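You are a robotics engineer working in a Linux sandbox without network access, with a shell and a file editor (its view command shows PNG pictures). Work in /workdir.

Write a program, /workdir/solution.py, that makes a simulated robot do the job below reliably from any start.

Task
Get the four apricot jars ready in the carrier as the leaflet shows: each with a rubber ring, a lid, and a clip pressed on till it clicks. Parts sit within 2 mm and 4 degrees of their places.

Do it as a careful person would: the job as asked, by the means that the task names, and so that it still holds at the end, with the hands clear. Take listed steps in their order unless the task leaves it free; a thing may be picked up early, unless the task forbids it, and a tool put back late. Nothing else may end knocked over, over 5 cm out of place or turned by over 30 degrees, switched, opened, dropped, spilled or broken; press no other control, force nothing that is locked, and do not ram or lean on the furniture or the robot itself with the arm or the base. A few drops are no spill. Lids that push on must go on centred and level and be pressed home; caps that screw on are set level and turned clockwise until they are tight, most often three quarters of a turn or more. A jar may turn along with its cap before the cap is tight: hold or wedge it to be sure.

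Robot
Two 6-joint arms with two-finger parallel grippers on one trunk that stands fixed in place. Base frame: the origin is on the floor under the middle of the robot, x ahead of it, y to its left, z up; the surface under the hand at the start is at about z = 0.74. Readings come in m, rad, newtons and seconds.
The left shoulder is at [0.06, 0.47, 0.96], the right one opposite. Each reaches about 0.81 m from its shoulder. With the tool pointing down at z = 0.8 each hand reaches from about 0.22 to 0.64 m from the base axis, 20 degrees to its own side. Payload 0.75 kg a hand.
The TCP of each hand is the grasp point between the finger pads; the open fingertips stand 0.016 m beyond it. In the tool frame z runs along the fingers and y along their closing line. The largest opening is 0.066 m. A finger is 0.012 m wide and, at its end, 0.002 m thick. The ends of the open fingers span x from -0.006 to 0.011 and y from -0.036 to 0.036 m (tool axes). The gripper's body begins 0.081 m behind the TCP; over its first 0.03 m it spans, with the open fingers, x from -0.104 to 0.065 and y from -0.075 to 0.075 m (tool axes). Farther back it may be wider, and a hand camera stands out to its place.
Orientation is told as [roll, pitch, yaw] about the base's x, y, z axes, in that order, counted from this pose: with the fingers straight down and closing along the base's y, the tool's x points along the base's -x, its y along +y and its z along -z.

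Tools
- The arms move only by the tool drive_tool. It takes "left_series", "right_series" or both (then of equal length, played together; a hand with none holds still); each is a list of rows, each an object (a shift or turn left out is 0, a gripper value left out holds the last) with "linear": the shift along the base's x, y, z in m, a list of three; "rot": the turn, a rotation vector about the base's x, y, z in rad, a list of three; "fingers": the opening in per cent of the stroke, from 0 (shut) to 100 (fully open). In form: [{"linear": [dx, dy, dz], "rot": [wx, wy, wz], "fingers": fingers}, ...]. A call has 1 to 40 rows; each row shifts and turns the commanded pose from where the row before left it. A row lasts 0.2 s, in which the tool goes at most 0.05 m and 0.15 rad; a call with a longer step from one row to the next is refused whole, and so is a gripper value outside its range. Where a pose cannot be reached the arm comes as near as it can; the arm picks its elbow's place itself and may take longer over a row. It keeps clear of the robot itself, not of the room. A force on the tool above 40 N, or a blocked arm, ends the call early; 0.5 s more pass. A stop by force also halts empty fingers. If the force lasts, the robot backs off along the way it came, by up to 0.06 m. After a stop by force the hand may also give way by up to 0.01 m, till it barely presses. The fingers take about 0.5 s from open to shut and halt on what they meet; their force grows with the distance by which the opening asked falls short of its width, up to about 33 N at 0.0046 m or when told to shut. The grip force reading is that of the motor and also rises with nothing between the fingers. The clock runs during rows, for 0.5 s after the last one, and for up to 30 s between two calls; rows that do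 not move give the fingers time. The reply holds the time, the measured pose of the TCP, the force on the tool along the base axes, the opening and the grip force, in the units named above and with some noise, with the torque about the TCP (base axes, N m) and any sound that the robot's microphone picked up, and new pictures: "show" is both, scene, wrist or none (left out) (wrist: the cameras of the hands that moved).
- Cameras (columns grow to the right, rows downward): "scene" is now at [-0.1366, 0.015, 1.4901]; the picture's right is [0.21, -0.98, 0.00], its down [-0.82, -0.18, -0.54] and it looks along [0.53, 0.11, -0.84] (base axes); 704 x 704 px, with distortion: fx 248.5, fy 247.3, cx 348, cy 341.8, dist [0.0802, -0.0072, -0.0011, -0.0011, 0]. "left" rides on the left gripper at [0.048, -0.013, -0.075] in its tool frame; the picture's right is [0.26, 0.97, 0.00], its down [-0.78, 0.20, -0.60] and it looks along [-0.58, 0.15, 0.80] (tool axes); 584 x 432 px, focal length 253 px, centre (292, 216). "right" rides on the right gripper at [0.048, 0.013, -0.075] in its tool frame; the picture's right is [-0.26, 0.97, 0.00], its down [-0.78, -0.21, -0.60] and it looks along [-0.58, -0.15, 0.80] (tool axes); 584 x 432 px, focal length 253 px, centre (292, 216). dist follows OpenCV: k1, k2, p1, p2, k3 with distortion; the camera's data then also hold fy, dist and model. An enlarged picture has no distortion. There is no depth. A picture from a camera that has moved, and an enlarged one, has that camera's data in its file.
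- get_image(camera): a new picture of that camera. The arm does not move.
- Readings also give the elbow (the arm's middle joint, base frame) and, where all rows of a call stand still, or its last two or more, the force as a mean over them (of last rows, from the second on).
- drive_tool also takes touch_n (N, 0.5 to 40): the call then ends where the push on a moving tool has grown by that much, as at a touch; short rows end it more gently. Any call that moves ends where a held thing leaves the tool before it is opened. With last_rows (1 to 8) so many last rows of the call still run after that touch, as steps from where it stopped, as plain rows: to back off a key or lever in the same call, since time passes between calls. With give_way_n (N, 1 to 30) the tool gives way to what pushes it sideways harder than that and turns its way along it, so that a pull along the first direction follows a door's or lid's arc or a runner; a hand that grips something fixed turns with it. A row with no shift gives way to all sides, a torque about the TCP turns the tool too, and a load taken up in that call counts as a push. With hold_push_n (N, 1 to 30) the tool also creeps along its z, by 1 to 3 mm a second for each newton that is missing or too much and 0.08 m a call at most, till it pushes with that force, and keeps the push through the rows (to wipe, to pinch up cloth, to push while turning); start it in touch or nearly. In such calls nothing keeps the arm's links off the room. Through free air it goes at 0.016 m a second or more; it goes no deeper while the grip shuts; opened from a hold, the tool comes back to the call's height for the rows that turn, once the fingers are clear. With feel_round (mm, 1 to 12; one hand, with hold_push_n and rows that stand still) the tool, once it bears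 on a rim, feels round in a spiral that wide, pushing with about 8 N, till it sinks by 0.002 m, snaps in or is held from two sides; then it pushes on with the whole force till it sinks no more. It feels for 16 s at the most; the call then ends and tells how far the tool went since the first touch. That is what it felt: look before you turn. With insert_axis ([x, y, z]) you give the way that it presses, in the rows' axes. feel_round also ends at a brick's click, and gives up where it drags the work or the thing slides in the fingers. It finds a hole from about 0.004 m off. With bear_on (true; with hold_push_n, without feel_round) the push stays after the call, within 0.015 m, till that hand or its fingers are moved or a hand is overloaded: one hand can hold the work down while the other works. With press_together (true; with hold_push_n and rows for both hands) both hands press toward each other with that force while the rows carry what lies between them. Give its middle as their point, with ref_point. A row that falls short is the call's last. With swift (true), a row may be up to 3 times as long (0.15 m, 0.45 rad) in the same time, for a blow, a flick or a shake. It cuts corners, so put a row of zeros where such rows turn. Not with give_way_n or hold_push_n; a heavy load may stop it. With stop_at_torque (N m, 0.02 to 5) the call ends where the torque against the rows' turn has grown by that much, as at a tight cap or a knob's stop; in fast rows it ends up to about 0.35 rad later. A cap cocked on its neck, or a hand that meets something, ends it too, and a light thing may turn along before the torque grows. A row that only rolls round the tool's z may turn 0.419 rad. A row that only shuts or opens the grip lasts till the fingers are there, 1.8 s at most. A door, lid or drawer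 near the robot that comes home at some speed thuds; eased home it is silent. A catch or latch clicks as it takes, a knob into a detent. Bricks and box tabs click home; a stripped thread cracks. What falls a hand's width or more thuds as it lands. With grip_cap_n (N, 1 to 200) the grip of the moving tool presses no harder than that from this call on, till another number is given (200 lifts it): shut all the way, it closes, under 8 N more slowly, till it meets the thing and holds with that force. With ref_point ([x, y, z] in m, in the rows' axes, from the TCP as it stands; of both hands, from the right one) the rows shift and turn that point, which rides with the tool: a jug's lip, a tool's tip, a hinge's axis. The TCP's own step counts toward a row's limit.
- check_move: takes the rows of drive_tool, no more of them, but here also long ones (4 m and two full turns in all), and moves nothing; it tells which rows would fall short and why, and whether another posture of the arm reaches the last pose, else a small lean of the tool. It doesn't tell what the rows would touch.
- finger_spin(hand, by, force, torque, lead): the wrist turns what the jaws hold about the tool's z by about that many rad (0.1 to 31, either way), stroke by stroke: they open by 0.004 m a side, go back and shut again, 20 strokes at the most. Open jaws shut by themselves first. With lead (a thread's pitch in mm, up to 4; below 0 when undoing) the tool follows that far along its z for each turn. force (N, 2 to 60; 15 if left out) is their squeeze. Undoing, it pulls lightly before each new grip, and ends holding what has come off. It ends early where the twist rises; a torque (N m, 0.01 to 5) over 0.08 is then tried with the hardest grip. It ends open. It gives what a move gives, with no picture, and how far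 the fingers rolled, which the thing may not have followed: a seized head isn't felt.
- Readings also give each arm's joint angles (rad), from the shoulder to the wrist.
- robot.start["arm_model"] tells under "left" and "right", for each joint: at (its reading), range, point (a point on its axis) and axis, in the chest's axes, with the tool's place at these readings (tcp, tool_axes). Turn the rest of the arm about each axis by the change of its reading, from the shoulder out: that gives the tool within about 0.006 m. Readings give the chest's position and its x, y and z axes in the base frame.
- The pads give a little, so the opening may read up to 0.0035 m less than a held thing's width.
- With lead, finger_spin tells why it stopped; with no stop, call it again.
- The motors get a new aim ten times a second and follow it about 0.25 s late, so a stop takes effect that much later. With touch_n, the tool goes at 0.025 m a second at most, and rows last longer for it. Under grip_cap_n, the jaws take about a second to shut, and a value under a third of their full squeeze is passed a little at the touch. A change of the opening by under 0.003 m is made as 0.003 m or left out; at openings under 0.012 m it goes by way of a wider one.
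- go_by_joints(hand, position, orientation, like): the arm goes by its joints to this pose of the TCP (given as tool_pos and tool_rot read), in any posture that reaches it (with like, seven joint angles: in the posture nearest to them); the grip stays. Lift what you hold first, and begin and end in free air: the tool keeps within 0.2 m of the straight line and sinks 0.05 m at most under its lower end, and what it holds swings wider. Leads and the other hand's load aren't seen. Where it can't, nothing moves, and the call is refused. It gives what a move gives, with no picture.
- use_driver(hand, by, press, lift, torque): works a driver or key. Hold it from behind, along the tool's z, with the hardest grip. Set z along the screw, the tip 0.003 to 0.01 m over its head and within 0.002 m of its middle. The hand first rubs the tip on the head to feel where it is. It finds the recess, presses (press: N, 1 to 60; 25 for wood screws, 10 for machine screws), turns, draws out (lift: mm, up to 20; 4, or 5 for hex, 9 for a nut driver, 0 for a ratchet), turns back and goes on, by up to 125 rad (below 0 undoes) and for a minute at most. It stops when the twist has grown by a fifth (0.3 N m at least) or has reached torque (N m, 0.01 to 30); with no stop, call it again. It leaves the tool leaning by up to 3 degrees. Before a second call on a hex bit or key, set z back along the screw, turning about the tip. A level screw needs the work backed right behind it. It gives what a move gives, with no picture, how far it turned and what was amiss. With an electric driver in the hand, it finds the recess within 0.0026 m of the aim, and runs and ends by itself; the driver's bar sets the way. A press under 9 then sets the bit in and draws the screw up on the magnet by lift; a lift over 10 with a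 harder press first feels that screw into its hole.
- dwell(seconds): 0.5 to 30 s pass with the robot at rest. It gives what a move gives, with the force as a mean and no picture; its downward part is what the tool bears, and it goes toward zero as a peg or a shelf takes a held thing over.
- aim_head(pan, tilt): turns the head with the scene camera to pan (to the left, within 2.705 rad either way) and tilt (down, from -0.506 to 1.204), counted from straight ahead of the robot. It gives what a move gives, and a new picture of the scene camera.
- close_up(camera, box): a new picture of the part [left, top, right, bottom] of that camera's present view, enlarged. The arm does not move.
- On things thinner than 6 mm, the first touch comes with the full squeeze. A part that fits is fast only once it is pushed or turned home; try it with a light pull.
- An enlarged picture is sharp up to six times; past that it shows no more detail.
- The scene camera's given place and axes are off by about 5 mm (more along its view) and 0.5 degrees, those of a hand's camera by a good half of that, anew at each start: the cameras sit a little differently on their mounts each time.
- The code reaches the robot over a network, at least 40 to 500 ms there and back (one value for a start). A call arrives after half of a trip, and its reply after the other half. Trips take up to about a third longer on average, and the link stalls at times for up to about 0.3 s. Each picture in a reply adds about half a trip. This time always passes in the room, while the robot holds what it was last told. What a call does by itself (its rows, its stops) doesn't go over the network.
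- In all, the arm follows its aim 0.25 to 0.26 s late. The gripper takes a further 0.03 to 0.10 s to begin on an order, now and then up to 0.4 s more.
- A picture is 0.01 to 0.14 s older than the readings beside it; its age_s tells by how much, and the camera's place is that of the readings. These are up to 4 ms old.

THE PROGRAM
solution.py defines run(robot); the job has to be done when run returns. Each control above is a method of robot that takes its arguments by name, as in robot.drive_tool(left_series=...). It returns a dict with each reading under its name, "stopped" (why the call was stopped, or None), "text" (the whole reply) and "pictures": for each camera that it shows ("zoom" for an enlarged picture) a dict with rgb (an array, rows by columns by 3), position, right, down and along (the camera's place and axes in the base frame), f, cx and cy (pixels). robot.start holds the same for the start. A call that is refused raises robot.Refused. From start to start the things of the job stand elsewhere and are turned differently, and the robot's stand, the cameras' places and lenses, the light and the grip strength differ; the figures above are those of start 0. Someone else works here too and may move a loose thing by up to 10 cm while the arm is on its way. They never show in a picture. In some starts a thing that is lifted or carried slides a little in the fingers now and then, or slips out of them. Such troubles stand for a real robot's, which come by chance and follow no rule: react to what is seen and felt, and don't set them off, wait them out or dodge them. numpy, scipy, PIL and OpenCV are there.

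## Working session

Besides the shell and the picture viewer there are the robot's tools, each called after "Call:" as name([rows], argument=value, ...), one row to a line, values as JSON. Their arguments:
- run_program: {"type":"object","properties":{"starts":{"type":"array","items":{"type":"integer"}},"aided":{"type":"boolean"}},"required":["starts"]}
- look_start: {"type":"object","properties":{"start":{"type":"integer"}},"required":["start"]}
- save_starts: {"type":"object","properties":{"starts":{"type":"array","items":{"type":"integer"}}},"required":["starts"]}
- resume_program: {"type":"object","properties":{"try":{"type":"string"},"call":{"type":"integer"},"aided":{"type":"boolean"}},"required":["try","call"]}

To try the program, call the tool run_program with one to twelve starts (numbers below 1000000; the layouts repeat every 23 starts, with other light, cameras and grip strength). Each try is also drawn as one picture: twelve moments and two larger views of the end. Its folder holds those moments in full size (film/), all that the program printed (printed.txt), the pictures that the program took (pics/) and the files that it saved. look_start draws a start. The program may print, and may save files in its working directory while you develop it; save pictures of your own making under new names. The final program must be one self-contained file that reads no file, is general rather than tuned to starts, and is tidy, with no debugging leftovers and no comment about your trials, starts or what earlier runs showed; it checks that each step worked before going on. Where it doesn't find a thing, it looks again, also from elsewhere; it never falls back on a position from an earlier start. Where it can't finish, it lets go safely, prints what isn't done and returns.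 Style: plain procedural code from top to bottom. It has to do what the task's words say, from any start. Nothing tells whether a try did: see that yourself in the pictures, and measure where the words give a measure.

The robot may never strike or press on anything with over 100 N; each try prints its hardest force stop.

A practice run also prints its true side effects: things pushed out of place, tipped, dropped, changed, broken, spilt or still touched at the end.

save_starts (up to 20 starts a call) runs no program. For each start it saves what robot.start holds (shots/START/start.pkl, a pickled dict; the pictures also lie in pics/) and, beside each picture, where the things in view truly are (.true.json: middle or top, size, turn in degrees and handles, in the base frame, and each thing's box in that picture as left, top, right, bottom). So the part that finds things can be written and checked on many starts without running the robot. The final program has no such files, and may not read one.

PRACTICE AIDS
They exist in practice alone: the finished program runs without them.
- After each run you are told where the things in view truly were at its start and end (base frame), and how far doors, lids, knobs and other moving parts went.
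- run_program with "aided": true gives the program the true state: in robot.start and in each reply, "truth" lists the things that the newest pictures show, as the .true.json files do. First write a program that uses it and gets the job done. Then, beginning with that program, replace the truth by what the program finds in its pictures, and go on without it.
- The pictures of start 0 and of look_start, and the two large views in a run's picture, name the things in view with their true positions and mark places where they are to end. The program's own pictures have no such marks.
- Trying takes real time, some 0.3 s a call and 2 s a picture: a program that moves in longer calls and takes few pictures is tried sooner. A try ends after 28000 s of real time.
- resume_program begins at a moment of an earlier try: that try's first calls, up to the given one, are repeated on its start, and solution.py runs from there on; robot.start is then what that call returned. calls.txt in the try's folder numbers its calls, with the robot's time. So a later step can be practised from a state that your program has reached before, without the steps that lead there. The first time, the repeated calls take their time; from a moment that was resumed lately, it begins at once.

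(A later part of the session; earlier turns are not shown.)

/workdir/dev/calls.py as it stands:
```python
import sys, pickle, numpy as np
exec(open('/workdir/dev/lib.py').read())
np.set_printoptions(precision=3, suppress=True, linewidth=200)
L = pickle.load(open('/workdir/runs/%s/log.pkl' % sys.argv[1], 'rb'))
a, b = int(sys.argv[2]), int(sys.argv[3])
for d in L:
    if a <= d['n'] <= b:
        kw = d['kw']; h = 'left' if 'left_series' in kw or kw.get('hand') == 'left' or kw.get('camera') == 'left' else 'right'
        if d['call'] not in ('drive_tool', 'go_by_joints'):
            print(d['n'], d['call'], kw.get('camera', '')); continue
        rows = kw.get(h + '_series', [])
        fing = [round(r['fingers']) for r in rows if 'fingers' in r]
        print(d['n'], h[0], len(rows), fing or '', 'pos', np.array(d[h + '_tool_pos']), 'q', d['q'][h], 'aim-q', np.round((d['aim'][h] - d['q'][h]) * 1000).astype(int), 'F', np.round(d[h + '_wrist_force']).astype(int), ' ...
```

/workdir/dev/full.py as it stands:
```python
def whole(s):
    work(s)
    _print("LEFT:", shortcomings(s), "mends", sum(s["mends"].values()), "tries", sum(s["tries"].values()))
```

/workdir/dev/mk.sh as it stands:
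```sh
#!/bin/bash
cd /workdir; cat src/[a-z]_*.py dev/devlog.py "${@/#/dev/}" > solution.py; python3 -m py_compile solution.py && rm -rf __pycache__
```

```bash
cd /workdir; grep -n -i "stop" runs/038_start42/notes.txt | head; python3 dev/calls.py 038_start42 604 730 | cut -c1-200 | head -130
```

```text
605 close_up scene
606 close_up scene
607 close_up scene
608 l 0  pos [0.263 0.53  1.082] q [ 0.288 -0.584  2.032  0.     1.544 -0.01 ] aim-q [  2 -20   5   1  -7   0] F [1 1 0] op 65.6  
609 l 23 [100] pos [0.579 0.077 0.906] q [-0.628  0.779  0.976 -0.089  0.845  0.187] aim-q [  918 -1376  1049    88   694  -196] F [ 6 -5  1] op 65.6  
610 l 5  pos [0.579 0.079 0.88 ] q [-0.625  0.803  1.018 -0.094  0.785  0.192] aim-q [ -1 -46 -53   5  62  -9] F [ 0  1 -1] op 65.6  
611 l 4  pos [0.579 0.079 0.881] q [-0.627  0.804  1.012 -0.089  0.794  0.188] aim-q [  2 -23 -11  -6  -6   4] F [-4  2 -2] op 65.6  
612 l 5  pos [0.58  0.077 0.859] q [-0.627  0.838  1.022 -0.099  0.748  0.199] aim-q [  1 -56 -24   4  42  -7] F [ 2 -2 -1] op 65.6  
613 l 7  pos [0.579 0.078 0.858] q [-0.625  0.831  1.04  -0.105  0.738  0.206] aim-q [ -1 -23 -16   2   2  -4] F [-2  1 -1] op 65.6  
614 l 2 [0] pos [0.58  0.079 0.859] q [-0.624  0.831  1.037 -0.103  0.741  0.204] aim-q [ -1 -25 -10  -1  -5  -1] F [ 3 -2  0] op 53.6  
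615 l 4  pos [0.581 0.078 0.861] q [-0.624  0.833  1.028 -0.099  0.745  0.197] aim-q [ -1 -27   0  -4  -8   6] F [ 4 -4 -3] op 53.6  
616 l 8  pos [0.58  0.079 0.861] q [-0.623  0.832  1.026 -0.103  0.752  0.202] aim-q [  1 -31 -12  -2 -11   2] F [-5  3 -4] op 53.6  
617 l 8  pos [0.581 0.079 0.86 ] q [-0.623  0.835  1.028 -0.101  0.749  0.202] aim-q [  1 -33 -13  -5  -6   5] F [-4  3 -4] op 53.6  
618 l 2  pos [0.58  0.08  0.859] q [-0.623  0.834  1.031 -0.101  0.749  0.204] aim-q [  1 -32 -16  -5  -8   3] F [-4  2 -4] op 53.6  
619 l 2 [100] pos [0.581 0.079 0.859] q [-0.623  0.834  1.031 -0.101  0.745  0.202] aim-q [  1 -24 -11  -3  -1   4] F [ 2 -2 -1] op 65.6  
620 l 6  pos [0.581 0.079 0.902] q [-0.623  0.787  0.972 -0.093  0.848  0.185] aim-q [   1   23   48  -11 -104   21] F [-2  2 -1] op 65.6  
621 l 23  pos [0.26  0.53  1.082] q [ 0.291 -0.599  2.044 -0.     1.538 -0.007] aim-q [ -913  1364 -1081   -93  -694   197] F [0 0 0] op 65.6  
622 close_up scene
623 close_up scene
624 close_up scene
625 l 0  pos [0.26  0.53  1.082] q [ 0.291 -0.599  2.044 -0.     1.539 -0.009] aim-q [ 0 -5 -5  1 -2  3] F [-1 -1 -2] op 65.6  
626 l 23 [100] pos [0.492 0.077 0.902] q [-0.761  0.728  1.002  0.07   1.192 -0.271] aim-q [ 1052 -1334  1036   -71   344   267] F [-5  5  0] op 65.6  
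627 l 5  pos [0.492 0.077 0.875] q [-0.761  0.754  1.045  0.072  1.124 -0.272] aim-q [  0 -43 -57  -1  65   3] F [ 3 -3 -1] op 65.6  
628 l 4  pos [0.493 0.075 0.88 ] q [-0.761  0.75   1.038  0.072  1.129 -0.278] aim-q [  1 -18  -6   0  -5   4] F [-6  4 -1] op 65.6  
629 l 7  pos [0.492 0.076 0.876] q [-0.761  0.754  1.044  0.072  1.126 -0.278] aim-q [  1 -24 -13   0  -1   3] F [-3  2 -2] op 65.6  
630 l 7  pos [0.493 0.076 0.876] q [-0.761  0.757  1.038  0.072  1.126 -0.278] aim-q [  0 -26  -6   0  -1   4] F [ 1 -2 -1] op 65.6  
631 l 5  pos [0.493 0.075 0.857] q [-0.76   0.775  1.07   0.072  1.072 -0.279] aim-q [  0 -45 -39  -1  52   5] F [ 5 -5  0] op 65.6  
632 l 7  pos [0.493 0.076 0.858] q [-0.76   0.773  1.072  0.073  1.075 -0.274] aim-q [  0 -23  -8  -1  -4  -2] F [1 0 0] op 65.6  
633 l 2 [0] pos [0.493 0.077 0.858] q [-0.759  0.773  1.072  0.073  1.075 -0.271] aim-q [ -1 -24  -7   0  -3  -5] F [-2  2  0] op 54.4  
634 l 4  pos [0.495 0.077 0.86 ] q [-0.757  0.775  1.061  0.075  1.084 -0.271] aim-q [ -3 -26   4  -2 -12  -5] F [-2  2 -4] op 54.4  
635 l 7  pos [0.494 0.077 0.859] q [-0.757  0.775  1.063  0.072  1.084 -0.264] aim-q [ -1 -30 -12   1  -6  -4] F [ 1 -2 -4] op 54.4  
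636 l 7  pos [0.495 0.076 0.859] q [-0.757  0.776  1.061  0.072  1.08  -0.265] aim-q [ -2 -31 -10   0  -3  -3] F [ 2 -3 -2] op 54.4  
637 l 7  pos [0.494 0.077 0.858] q [-0.758  0.776  1.064  0.073  1.084 -0.267] aim-q [ -2 -30 -13   0  -7  -3] F [ 2  0 -4] op 54.4  
638 l 7  pos [0.495 0.077 0.859] q [-0.757  0.776  1.061  0.073  1.082 -0.269] aim-q [ -2 -30  -9   0  -6  -3] F [ 2 -2 -4] op 54.4  
639 l 7  pos [0.495 0.077 0.858] q [-0.757  0.775  1.066  0.073  1.077 -0.272] aim-q [ -3 -30 -14   0  -1   0] F [-3  3 -4] op 54.4  
640 l 7  pos [0.495 0.076 0.858] q [-0.758  0.776  1.064  0.073  1.077 -0.272] aim-q [ -2 -31 -12  -1  -1  -1] F [ 3 -2 -4] op 54.4  
641 l 2  pos [0.495 0.076 0.858] q [-0.759  0.775  1.066  0.075  1.073 -0.272] aim-q [ -2 -30 -15  -3   4   0] F [ 5 -5  2] op 54.4  
642 l 2 [100] pos [0.495 0.076 0.858] q [-0.757  0.775  1.066  0.072  1.073 -0.274] aim-q [ -3 -23 -10   0   2   1] F [ 0 -1 -1] op 66.0  
643 l 7  pos [0.495 0.075 0.9  ] q [-0.758  0.739  0.991  0.068  1.183 -0.267] aim-q [  -3   13   65    4 -108   -6] F [ 3 -2 -1] op 66.0  
644 l 23  pos [0.26  0.53  1.082] q [ 0.291 -0.6    2.045 -0.002  1.539 -0.007] aim-q [-1051  1312 -1058    70  -357  -262] F [0 0 0] op 66.0  
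645 close_up scene
646 close_up scene
647 close_up scene
648 l 0  pos [0.26  0.529 1.082] q [ 0.291 -0.599  2.045 -0.003  1.54  -0.007] aim-q [-3 -7 -4  3 -1 -5] F [2 0 1] op 66.0  
649 l 22 [100] pos [0.565 0.207 0.914] q [-0.331  0.631  1.204 -0.499  1.094 -2.417] aim-q [  620 -1240   835   496   444  2407] F [-3  1 -2] op 66.0  
650 close_up left
651 l 40 [100] pos [0.563 0.174 0.932] q [-0.569  0.704  0.948  0.113  1.262  2.122] aim-q [  236   -90   244  -613  -169 -4545] F [-3  3  0] op 66.0  
652 l 8  pos [0.575 0.164 0.908] q [-0.588  0.78   0.898  0.168  1.231  2.499] aim-q [  255  -166   294  -667  -138 -4922] F [ 0 -1  1] op 66.0  
653 l 6  pos [0.576 0.164 0.875] q [-0.588  0.811  0.951  0.173  1.151  2.487] aim-q [ -1 -47 -65  -5  79  10] F [ 1 -1  0] op 66.0  
654 l 4  pos [0.576 0.164 0.874] q [-0.588  0.809  0.956  0.175  1.143  2.487] aim-q [ -1 -24 -10  -1   4  -3] F [ 1 -1 -2] op 66.0  
655 l 7  pos [0.575 0.164 0.875] q [-0.588  0.808  0.955  0.173  1.15   2.489] aim-q [ -1 -24  -7   1  -5  -4] F [-2  1 -2] op 66.0  
656 l 7  pos [0.575 0.165 0.873] q [-0.588  0.807  0.964  0.175  1.143  2.489] aim-q [  0 -25 -16  -2   3  -4] F [-1  2 -1] op 66.0  
657 l 7  pos [0.577 0.164 0.877] q [-0.588  0.805  0.955  0.175  1.143  2.484] aim-q [  0 -24  -7  -1   2   0] F [ 3 -2  0] op 66.0  
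658 l 5  pos [0.576 0.164 0.861] q [-0.588  0.817  0.986  0.178  1.098  2.478] aim-q [  1 -37 -42  -5  48   6] F [-4  2  0] op 66.0  
659 l 7  pos [0.576 0.164 0.856] q [-0.587  0.824  0.991  0.175  1.088  2.482] aim-q [  0 -23 -13   2   7  -6] F [-1  0 -2] op 66.0  
660 l 2 [0] pos [0.578 0.166 0.857] q [-0.583  0.823  0.991  0.178  1.087  2.473] aim-q [ -3 -20 -13  -1   6   3] F [ 3 -1 -1] op 56.0  
661 l 5  pos [0.579 0.167 0.859] q [-0.581  0.822  0.987  0.178  1.089  2.475] aim-q [ -6 -19  -9  -1   3   1] F [-4  3 -5] op 55.6  
662 l 7  pos [0.581 0.166 0.861] q [-0.581  0.822  0.98   0.182  1.09   2.477] aim-q [  1 -27  -7  -3  -1  -3] F [ 5 -4  1] op 55.6  
663 l 7  pos [0.58  0.167 0.86 ] q [-0.58   0.821  0.984  0.176  1.093  2.478] aim-q [  0 -26 -10   3  -4  -4] F [ 4 -2  0] op 55.6  
664 l 7  pos [0.581 0.166 0.862] q [-0.582  0.819  0.981  0.182  1.093  2.475] aim-q [  2 -24  -4  -5  -4  -1] F [ 3 -2  4] op 55.6  
665 l 7  pos [0.579 0.167 0.859] q [-0.579  0.821  0.987  0.175  1.09   2.477] aim-q [  0 -25  -8   3  -2  -3] F [ 4 -4 -1] op 55.6  
666 l 7  pos [0.58  0.167 0.86 ] q [-0.581  0.82   0.99   0.18   1.086  2.475] aim-q [  2 -22  -8  -4   0   0] F [ 1 -1  0] op 55.6  
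667 l 7  pos [0.579 0.168 0.858] q [-0.579  0.819  0.995  0.176  1.084  2.478] aim-q [  0 -21 -13   1   2  -3] F [-2  2 -1] op 55.6  
668 l 2  pos [0.579 0.168 0.857] q [-0.579  0.818  1.     0.175  1.077  2.478] aim-q [  0 -19 -18   0  10  -3] F [ 8 -5  4] op 55.6  
669 l 2 [100] pos [0.579 0.168 0.857] q [-0.579  0.818  1.     0.175  1.078  2.478] aim-q [  0 -16 -10  -2   8  -2] F [ 4 -2  0] op 65.6  
670 l 7  pos [0.577 0.169 0.894] q [-0.578  0.784  0.935  0.162  1.187  2.494] aim-q [  -1   19   56   10 -102  -18] F [ 1 -1  1] op 65.6  
671 l 11 [100] pos [0.567 0.174 0.92 ] q [-0.494  0.703  0.993 -0.108  1.199  2.054] aim-q [-83  61 -69 272 -12 440] F [ 3 -2  0] op 65.6  
672 close_up left
673 l 26  pos [0.26  0.53  1.083] q [ 0.291 -0.6    2.04   0.     1.541 -0.007] aim-q [ -786  1284 -1060  -114  -338  2062] F [0 0 0] op 65.6  
674 close_up scene
675 close_up scene
676 close_up scene
677 l 0  pos [0.26  0.53  1.083] q [ 0.288 -0.6    2.04   0.002  1.541 -0.009] aim-q [ 2 -4 -2 -1 -4 -1] F [2 1 1] op 65.6  
678 l 18 [100] pos [0.565 0.176 0.923] q [-0.572  0.687  1.014  0.141  1.192 -1.557] aim-q [  863 -1295  1019  -140   346  1549] F [ 0  0 -1] op 65.6  
679 close_up left
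680 l 33 [100] pos [0.571 0.154 0.9  ] q [-0.71   0.857  0.839  0.504  1.308  2.004] aim-q [  139  -193   166  -359  -117 -3562] F [-3  3 -2] op 65.6  
681 l 4  pos [0.571 0.154 0.889] q [-0.71   0.866  0.86   0.51   1.285  1.995] aim-q [  1 -28 -30  -1  18  11] F [ 6 -4  0] op 65.6  
682 close_up left
683 l 5  pos [0.574 0.159 0.893] q [-0.682  0.806  0.948  0.457  1.192  2.004] aim-q [-26  33 -99  56  93  -6] F [ 5 -4  1] op 65.6  
684 l 7  pos [0.572 0.159 0.891] q [-0.683  0.805  0.956  0.459  1.19   1.997] aim-q [ -1 -21 -18  -1   2   5] F [-4  3 -2] op 65.6  
685 l 7  pos [0.573 0.157 0.894] q [-0.684  0.803  0.948  0.456  1.192  2.   ] aim-q [ -2 -20 -10   2   1   1] F [-2  2 -2] op 65.6  
686 l 5  pos [0.572 0.158 0.873] q [-0.683  0.821  0.989  0.466  1.141  1.974] aim-q [ -2 -37 -54  -8  53  29] F [ 1  1 -1] op 65.6  
687 l 2 [0] pos [0.572 0.158 0.873] q [-0.683  0.82   0.989  0.466  1.141  1.974] aim-q [ -2 -20 -13   1   2   4] F [2 0 0] op 52.0  
688 l 6  pos [0.572 0.157 0.904] q [-0.686  0.796  0.928  0.452  1.222  2.012] aim-q [  1   4  48  15 -79 -34] F [-3  2 -2] op 52.0  
689 l 13  pos [0.577 0.167 0.895] q [-0.583  0.791  0.92   0.173  1.197  2.505] aim-q [-103  -12   -8  281   23 -492] F [-4  4 -1] op 52.0  
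690 l 4  pos [0.578 0.166 0.888] q [-0.582  0.792  0.943  0.168  1.165  2.499] aim-q [ -1 -22 -30   2  26   5] F [ 3 -3 -1] op 52.0  
691 close_up left
692 l 4  pos [0.577 0.166 0.889] q [-0.585  0.787  0.949  0.176  1.162  2.496] aim-q [  3 -14 -22  -6   9   4] F [ 1 -1 -1] op 52.0  
693 l 4  pos [0.577 0.167 0.879] q [-0.586  0.796  0.966  0.183  1.139  2.487] aim-q [ -1 -28 -33  -5  30   7] F [ 0  0 -2] op 52.0  
694 l 4  pos [0.578 0.166 0.873] q [-0.585  0.802  0.976  0.183  1.117  2.482] aim-q [ -2 -25 -24  -2  24   5] F [ 7 -4  4] op 52.0  
695 l 7  pos [0.577 0.166 0.874] q [-0.586  0.802  0.972  0.182  1.125  2.487] aim-q [ -1 -17  -7   0  -4  -3] F [ 1 -1  0] op 52.0  
696 l 7  pos [0.577 0.166 0.873] q [-0.586  0.802  0.977  0.182  1.122  2.48 ] aim-q [ -2 -16 -10  -1  -2   5] F [-5  3 -1] op 52.0  
697 l 7  pos [0.577 0.166 0.873] q [-0.585  0.802  0.975  0.18   1.124  2.487] aim-q [ -2 -16  -6   1  -6  -3] F [-6  5  0] op 52.0  
698 l 7  pos [0.578 0.165 0.873] q [-0.587  0.803  0.977  0.183  1.115  2.485] aim-q [ -1 -16  -7  -2   1   0] F [ 2 -1  2] op 52.0  
699 l 7  pos [0.577 0.165 0.873] q [-0.588  0.803  0.977  0.187  1.117  2.478] aim-q [  1 -15  -5  -5  -3   6] F [-1  1  3] op 52.0  
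700 l 7  pos [0.577 0.165 0.873] q [-0.587  0.802  0.977  0.183  1.119  2.482] aim-q [ -1 -14  -5  -1  -4   1] F [-4  3  0] op 52.0  
701 l 7  pos [0.577 0.165 0.873] q [-0.587  0.803  0.976  0.182  1.119  2.484] aim-q [  0 -14  -2  -2  -4   2] F [ 3 -3  4] op 52.0  
702 l 7  pos [0.577 0.166 0.873] q [-0.586  0.803  0.975  0.182  1.121  2.485] aim-q [  0 -13  -1  -3  -6   1] F [0 1 4] op 52.0  
703 l 2  pos [0.578 0.165 0.873] q [-0.586  0.803  0.977  0.182  1.115  2.484] aim-q [  0 -13  -1  -3  -1   2] F [-2  2  3] op 52.0  
704 l 2 [100] pos [0.577 0.166 0.872] q [-0.586  0.802  0.979  0.182  1.115  2.484] aim-q [  0 -14  -6  -3   1   3] F [ 4 -2  2] op 66.0  
705 l 5  pos [0.576 0.166 0.891] q [-0.586  0.789  0.939  0.176  1.176  2.494] aim-q [  0   0  34   3 -60  -7] F [2 0 0] op 66.0  
706 l 11 [100] pos [0.566 0.174 0.918] q [-0.494  0.707  0.992 -0.11   1.199  2.058] aim-q [-92  62 -60 285 -25 439] F [ 2 -1  0] op 66.0  
707 close_up left
708 l 23  pos [0.261 0.53  1.081] q [ 0.293 -0.593  2.042 -0.002  1.539 -0.007] aim-q [ -789  1278 -1058  -113  -340  2066] F [ 0 -1  0] op 66.0  
709 close_up scene
710 close_up scene
711 close_up scene
712 l 0  pos [0.261 0.53  1.081] q [ 0.293 -0.593  2.042 -0.002  1.539 -0.007] aim-q [-4 -9 -2  2 -5 -1] F [ 0 -1  0] op 66.0  
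713 l 21 [100] pos [0.581 0.165 0.903] q [-0.535  0.675  1.133  0.019  0.932 -0.03 ] aim-q [  827 -1275   904   -21   601    24] F [-1  1  0] op 66.0  
714 l 5  pos [0.583 0.167 0.878] q [-0.529  0.704  1.166  0.017  0.87  -0.024] aim-q [ -3 -49 -42   2  57  -5] F [-1  0  0] op 66.0  
715 l 4  pos [0.583 0.167 0.88 ] q [-0.529  0.699  1.17   0.019  0.867 -0.028] aim-q [ -1 -20 -10   0  -2  -1] F [ 0  0 -1] op 66.0  
716 l 5  pos [0.583 0.167 0.857] q [-0.53   0.728  1.196  0.019  0.812 -0.031] aim-q [ -1 -50 -36   1  54   1] F [ 0  0 -1] op 66.0  
717 l 7  pos [0.581 0.168 0.857] q [-0.531  0.726  1.199  0.021  0.819 -0.03 ] aim-q [ -1 -21 -14  -1  -3  -1] F [-4  3 -2] op 66.0  
718 l 7  pos [0.583 0.167 0.858] q [-0.531  0.728  1.19   0.019  0.82  -0.03 ] aim-q [ -1 -24  -6   1  -2   0] F [ 2 -1 -1] op 66.0  
719 l 2 [0] pos [0.583 0.167 0.859] q [-0.531  0.728  1.19   0.019  0.82  -0.03 ] aim-q [ -1 -24  -8   0  -2   0] F [0 0 0] op 54.4  
720 l 5  pos [0.583 0.166 0.86 ] q [-0.531  0.727  1.189  0.019  0.82  -0.028] aim-q [ -1 -23  -7   0  -1  -2] F [ 3 -2 -2] op 54.4  
721 l 7  pos [0.584 0.167 0.86 ] q [-0.529  0.729  1.184  0.023  0.825 -0.03 ] aim-q [ -1 -32  -9  -4  -6   1] F [ 2  0 -5] op 54.4  
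722 l 7  pos [0.584 0.167 0.859] q [-0.529  0.728  1.189  0.019  0.819 -0.031] aim-q [ -1 -31 -14   0   2   2] F [ 6 -4 -4] op 54.4  
723 l 7  pos [0.583 0.166 0.86 ] q [-0.53   0.728  1.186  0.016  0.826 -0.024] aim-q [  0 -31 -10   1  -6  -4] F [ 1 -1 -4] op 54.4  
724 l 7  pos [0.584 0.167 0.86 ] q [-0.529  0.726  1.19   0.019  0.818 -0.028] aim-q [ -1 -31 -13  -2   2   1] F [ 6 -3 -3] op 54.4  
725 l 7  pos [0.582 0.167 0.859] q [-0.529  0.725  1.194  0.017  0.822 -0.028] aim-q [  0 -30 -16   1  -2  -1] F [-1  0 -4] op 54.4  
726 l 7  pos [0.583 0.167 0.861] q [-0.529  0.724  1.19   0.016  0.826 -0.026] aim-q [ -1 -29 -12   1  -4  -3] F [-1  0 -4] op 54.4  
727 l 2  pos [0.582 0.168 0.86 ] q [-0.529  0.724  1.193  0.014  0.825 -0.026] aim-q [ -1 -28 -17   4  -4  -3] F [ 1 -1 -4] op 54.4  
728 l 2 [100] pos [0.582 0.168 0.86 ] q [-0.528  0.724  1.193  0.014  0.823 -0.026] aim-q [ -1 -23 -12   2   2  -2] F [ 4 -2 -1] op 66.0  
729 l 6  pos [0.582 0.168 0.902] q [-0.529  0.673  1.14   0.014  0.929 -0.024] aim-q [  -1   28   42    2 -104   -4] F [ 0  0 -2] op 66.0  
```

View /workdir/runs/038_start42/film.png

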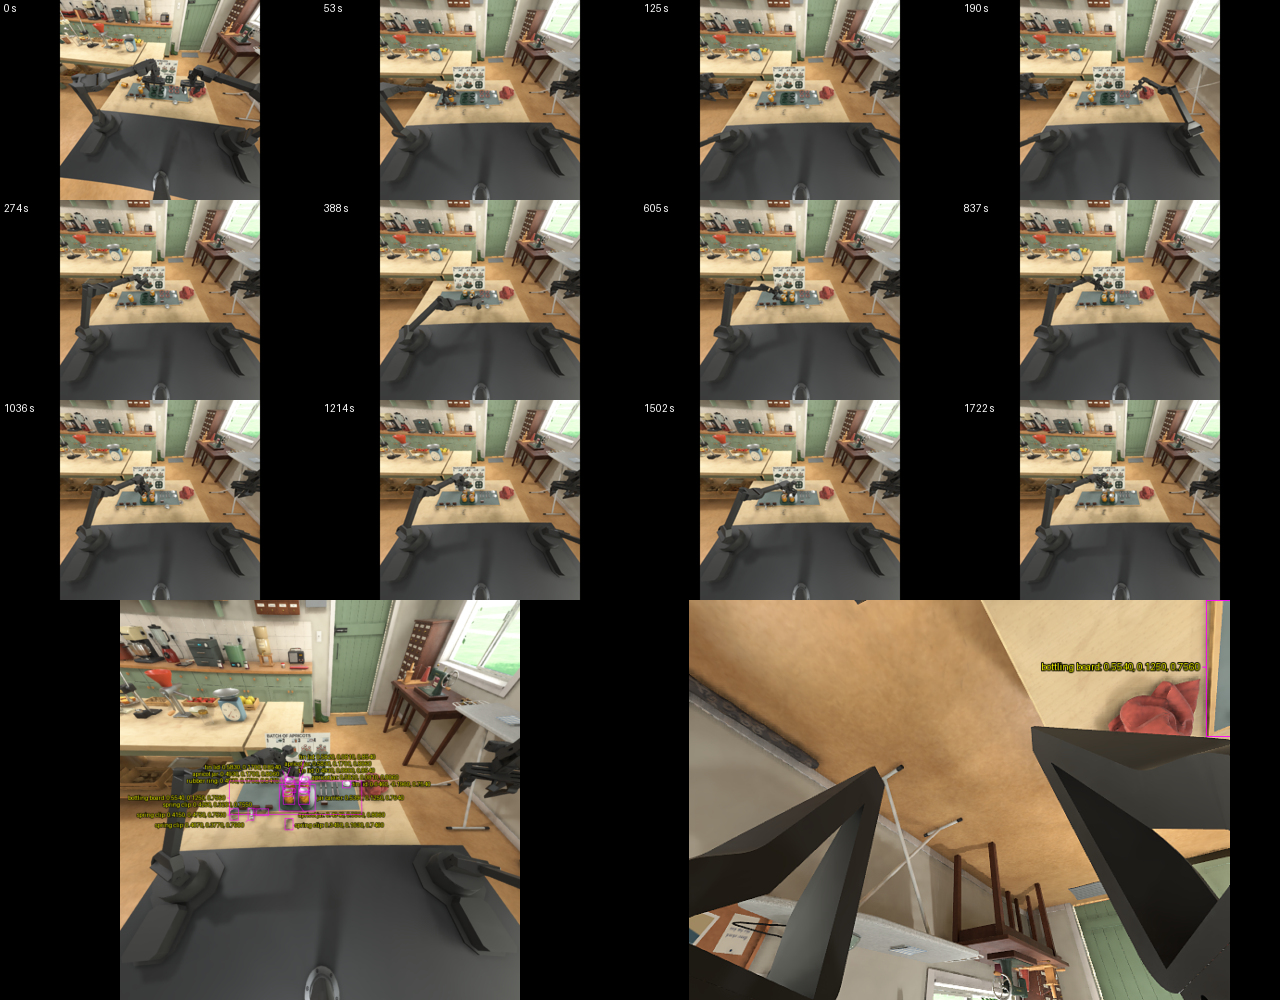

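```bash
cd /workdir; bash dev/mk.sh full.py y1.py; cat dev/y1.py; cat dev/devlog.py
```

```text
def experiment(robot):
    try: real_run(robot)
    finally: s = DEV["s"]; _print("LEFT:", shortcomings(s), "mends", sum(s["mends"].values()), "tries", sum(s["tries"].values()))

# ================================================================ development only
import pickle, time, os, sys, traceback, resource
np.set_printoptions(precision=4, suppress=True, linewidth=170)
LOG = []; VIEWS = []; DEV = {"n": 0, "t0": time.time()}
def note(*a, quiet=False):
    if not quiet: print("[%d]" % DEV["n"], *a, file=NOTES, flush=True)
NOTES = open("notes.txt", "w")
_print = print
def print(*a, **k):
    if "file" in k: _print(*a, **k)
    else: _print("[%d] PRINT" % DEV["n"], *a, file=NOTES, flush=True)
_command = command
def command(s, name, **kw):
    r = _command(s, name, **kw); DEV["n"] += 1
    d = {k: v for k, v in r.items() if k != "pictures"}
    d.update(call=name, kw=kw, n=DEV["n"], aim={h: np.array(s[h].get("aim", np.zeros(6))) for h in HANDS}, q={h: s[h]["q"].copy() for h in HANDS},
             load={h: s[h]["load"] and s[h]["load"].get("kind") for h in HANDS}, npics=len(r.get("pictures") or {}), lost={h: s[h].get("lost") for h in HANDS})
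    LOG.append(d)
    if r.get("truth"): s["truth"] = r["truth"]; d.pop("truth")
    d.pop("text"); DEV["s"] = s
    if r.get("stopped"): note("STOPPED", r["stopped"])
    for line in r["text"].split("\n"):
        if "reach" in line or "heard" in line: note("TEXT", line)
    return r
_new_view = new_view
def new_view(picture, pose):
    v = _new_view(picture, pose); v["call"] = DEV["n"]; VIEWS.append({k: v[k] for k in ("pose", "f", "centre", "call")}); return v
def strip(x):
    if isinstance(x, dict): return {k: strip(v) for k, v in x.items() if k not in ("robot", "image", "maps")}
    if isinstance(x, list): return [strip(v) for v in x]
    return x
def snapshot(s, name=None):
    light = lambda v: {k: x for k, x in v.items() if k not in ("image", "maps", "hidden")}
    c = {k: v for k, v in s.items() if k not in ("robot", "ground")}; c["scene"] = light(s["scene"])
    for h in HANDS: c[h] = dict(s[h], lens=light(s[h]["lens"]))
    pickle.dump(c, open(name or "state_%d.pkl" % DEV["n"], "wb"))
def finish():
    pickle.dump(LOG, open("log.pkl", "wb"))
    pickle.dump(VIEWS, open("views.pkl", "wb")); pickle.dump(SHOTS, open("shots.pkl", "wb"))
    _print("calls", DEV["n"], "pictures", sum(d["npics"] for d in LOG), "real %.0f s" % (time.time() - DEV["t0"]), "cpu %.0f s" % time.process_time(), "rss %.0f MB" % (resource.getrusage(resource.RUSAGE_SELF).ru_maxrss / 1024))
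def restore(robot, path):
    s = pickle.load(open(path, "rb")); s["robot"] = robot; return s
real_run = run
def run(robot):
    try: experiment(robot)
    except Exception: _print(traceback.format_exc()[-900:])
    finally: finish()
def resume(robot, path):
    s = restore(robot, path); take_readings(s, robot.start); s["truth"] = robot.start.get("truth"); lay_ground(s)
    DEV["n"] = int(path.split("_")[-1][:-4])
    return s
NAMES = {"jar": "apricot", "ring": "ring", "lid": "lid", "clip": "clip"}
def mm(v): return "(" + " ".join("%.1f" % (1000 * x) for x in v) + ")"
def where(s, thing):
    p = inv(s["board"]) @ thing["pose"]; c = carry(p, KINDS[thing["kind"]]["centre"])[0] * 1000
    return "@%.0f,%.0f,%.0f t%.0f" % (*c, np.arccos(np.clip(p[2, 2], -1, 1)) / DEG)
def truths(s):
    T = s.get("truth") or []
    T = T["things"] if isinstance(T, dict) else T
    for t in T:
        if "carrier" in t["name"]: DEV["origin"] = np.array(t["centre"]) - [0, 0, 0.015]
    return T
def nearest_true(s, kind, place):
    T = [t for t in truths(s) if NAMES[kind] in t["name"]]
    if not T or "origin" not in DEV: return None, None
    t = min(T, key=lambda t: np.linalg.norm(np.array(t["centre"]) - DEV["origin"] - place))
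    return t, np.array(t["centre"]) - DEV["origin"] - place
TRUE_CENTRE = {"jar": 0.049, "ring": 0, "lid": 0.0052, "clip": -0.0066}
def vs(s, thing):
    p = inv(s["board"]) @ thing["pose"]
    t, e = nearest_true(s, thing["kind"], carry(p, TRUE_CENTRE[thing["kind"]] * Z)[0])
    if t is None or np.linalg.norm(e) > 0.04: return "err ?"
    return "err " + mm(-e) + " tilt %.0f/%.0f" % (np.arccos(np.clip(p[2, 2], -1, 1)) / DEG, t["tilt"])
def true_seat(s, kind, pocket):
    t, e = nearest_true(s, kind, POCKETS[pocket] + (KINDS[kind]["seat"] + TRUE_CENTRE[kind]) * Z)
    return "?" if t is None or np.linalg.norm(e) > 0.05 else mm(e) + " tilt %.0f yaw %.0f" % (t["tilt"], t["yaw"])
SHOTS = []
def shot(view, kind, pose):
    SHOTS.append(dict(n=view["call"], kind=kind, pose=pose.copy(), cam=view["pose"], tool=view.get("tool"), hidden=np.packbits(view["hidden"]), size=view["size"],
                      board=DEV["s"]["board"], truth=truths(DEV["s"]), origin=DEV.get("origin"), q=view.get("q")))
    return ""
def last(arm):
    d = [d for d in LOG if "time_s" in d][-1]; h = arm["hand"]
    return "F %s open %.1f" % (np.round(d[h + "_wrist_force"]), d[h + "_opening"] * 1000)
def err(arm, T): return np.round(gap(T, tool_now(arm)) * 1000, 1)
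def fresh(top, before):
    new = DEV.get(("seen", id(top))) != top["pocket"] or apart(before, top["pose"]) > 0.0006
    DEV["seen", id(top)] = top["pocket"]; return new
def seat_note(s, top, pocket):
    jar = seated(s, "jar", pocket)
    return "%s tw %.1f jar %s TRUE %s jar %s" % (mm((top["pose"] - seat_pose(s, top["kind"], pocket))[:2, 3]), off_seat(s, top, pocket)[3] / DEG, mm((jar["pose"] - seat_pose(s, "jar", pocket))[:2, 3]), true_seat(s, top["kind"], pocket), true_seat(s, "jar", pocket).split(" tilt")[0])
```

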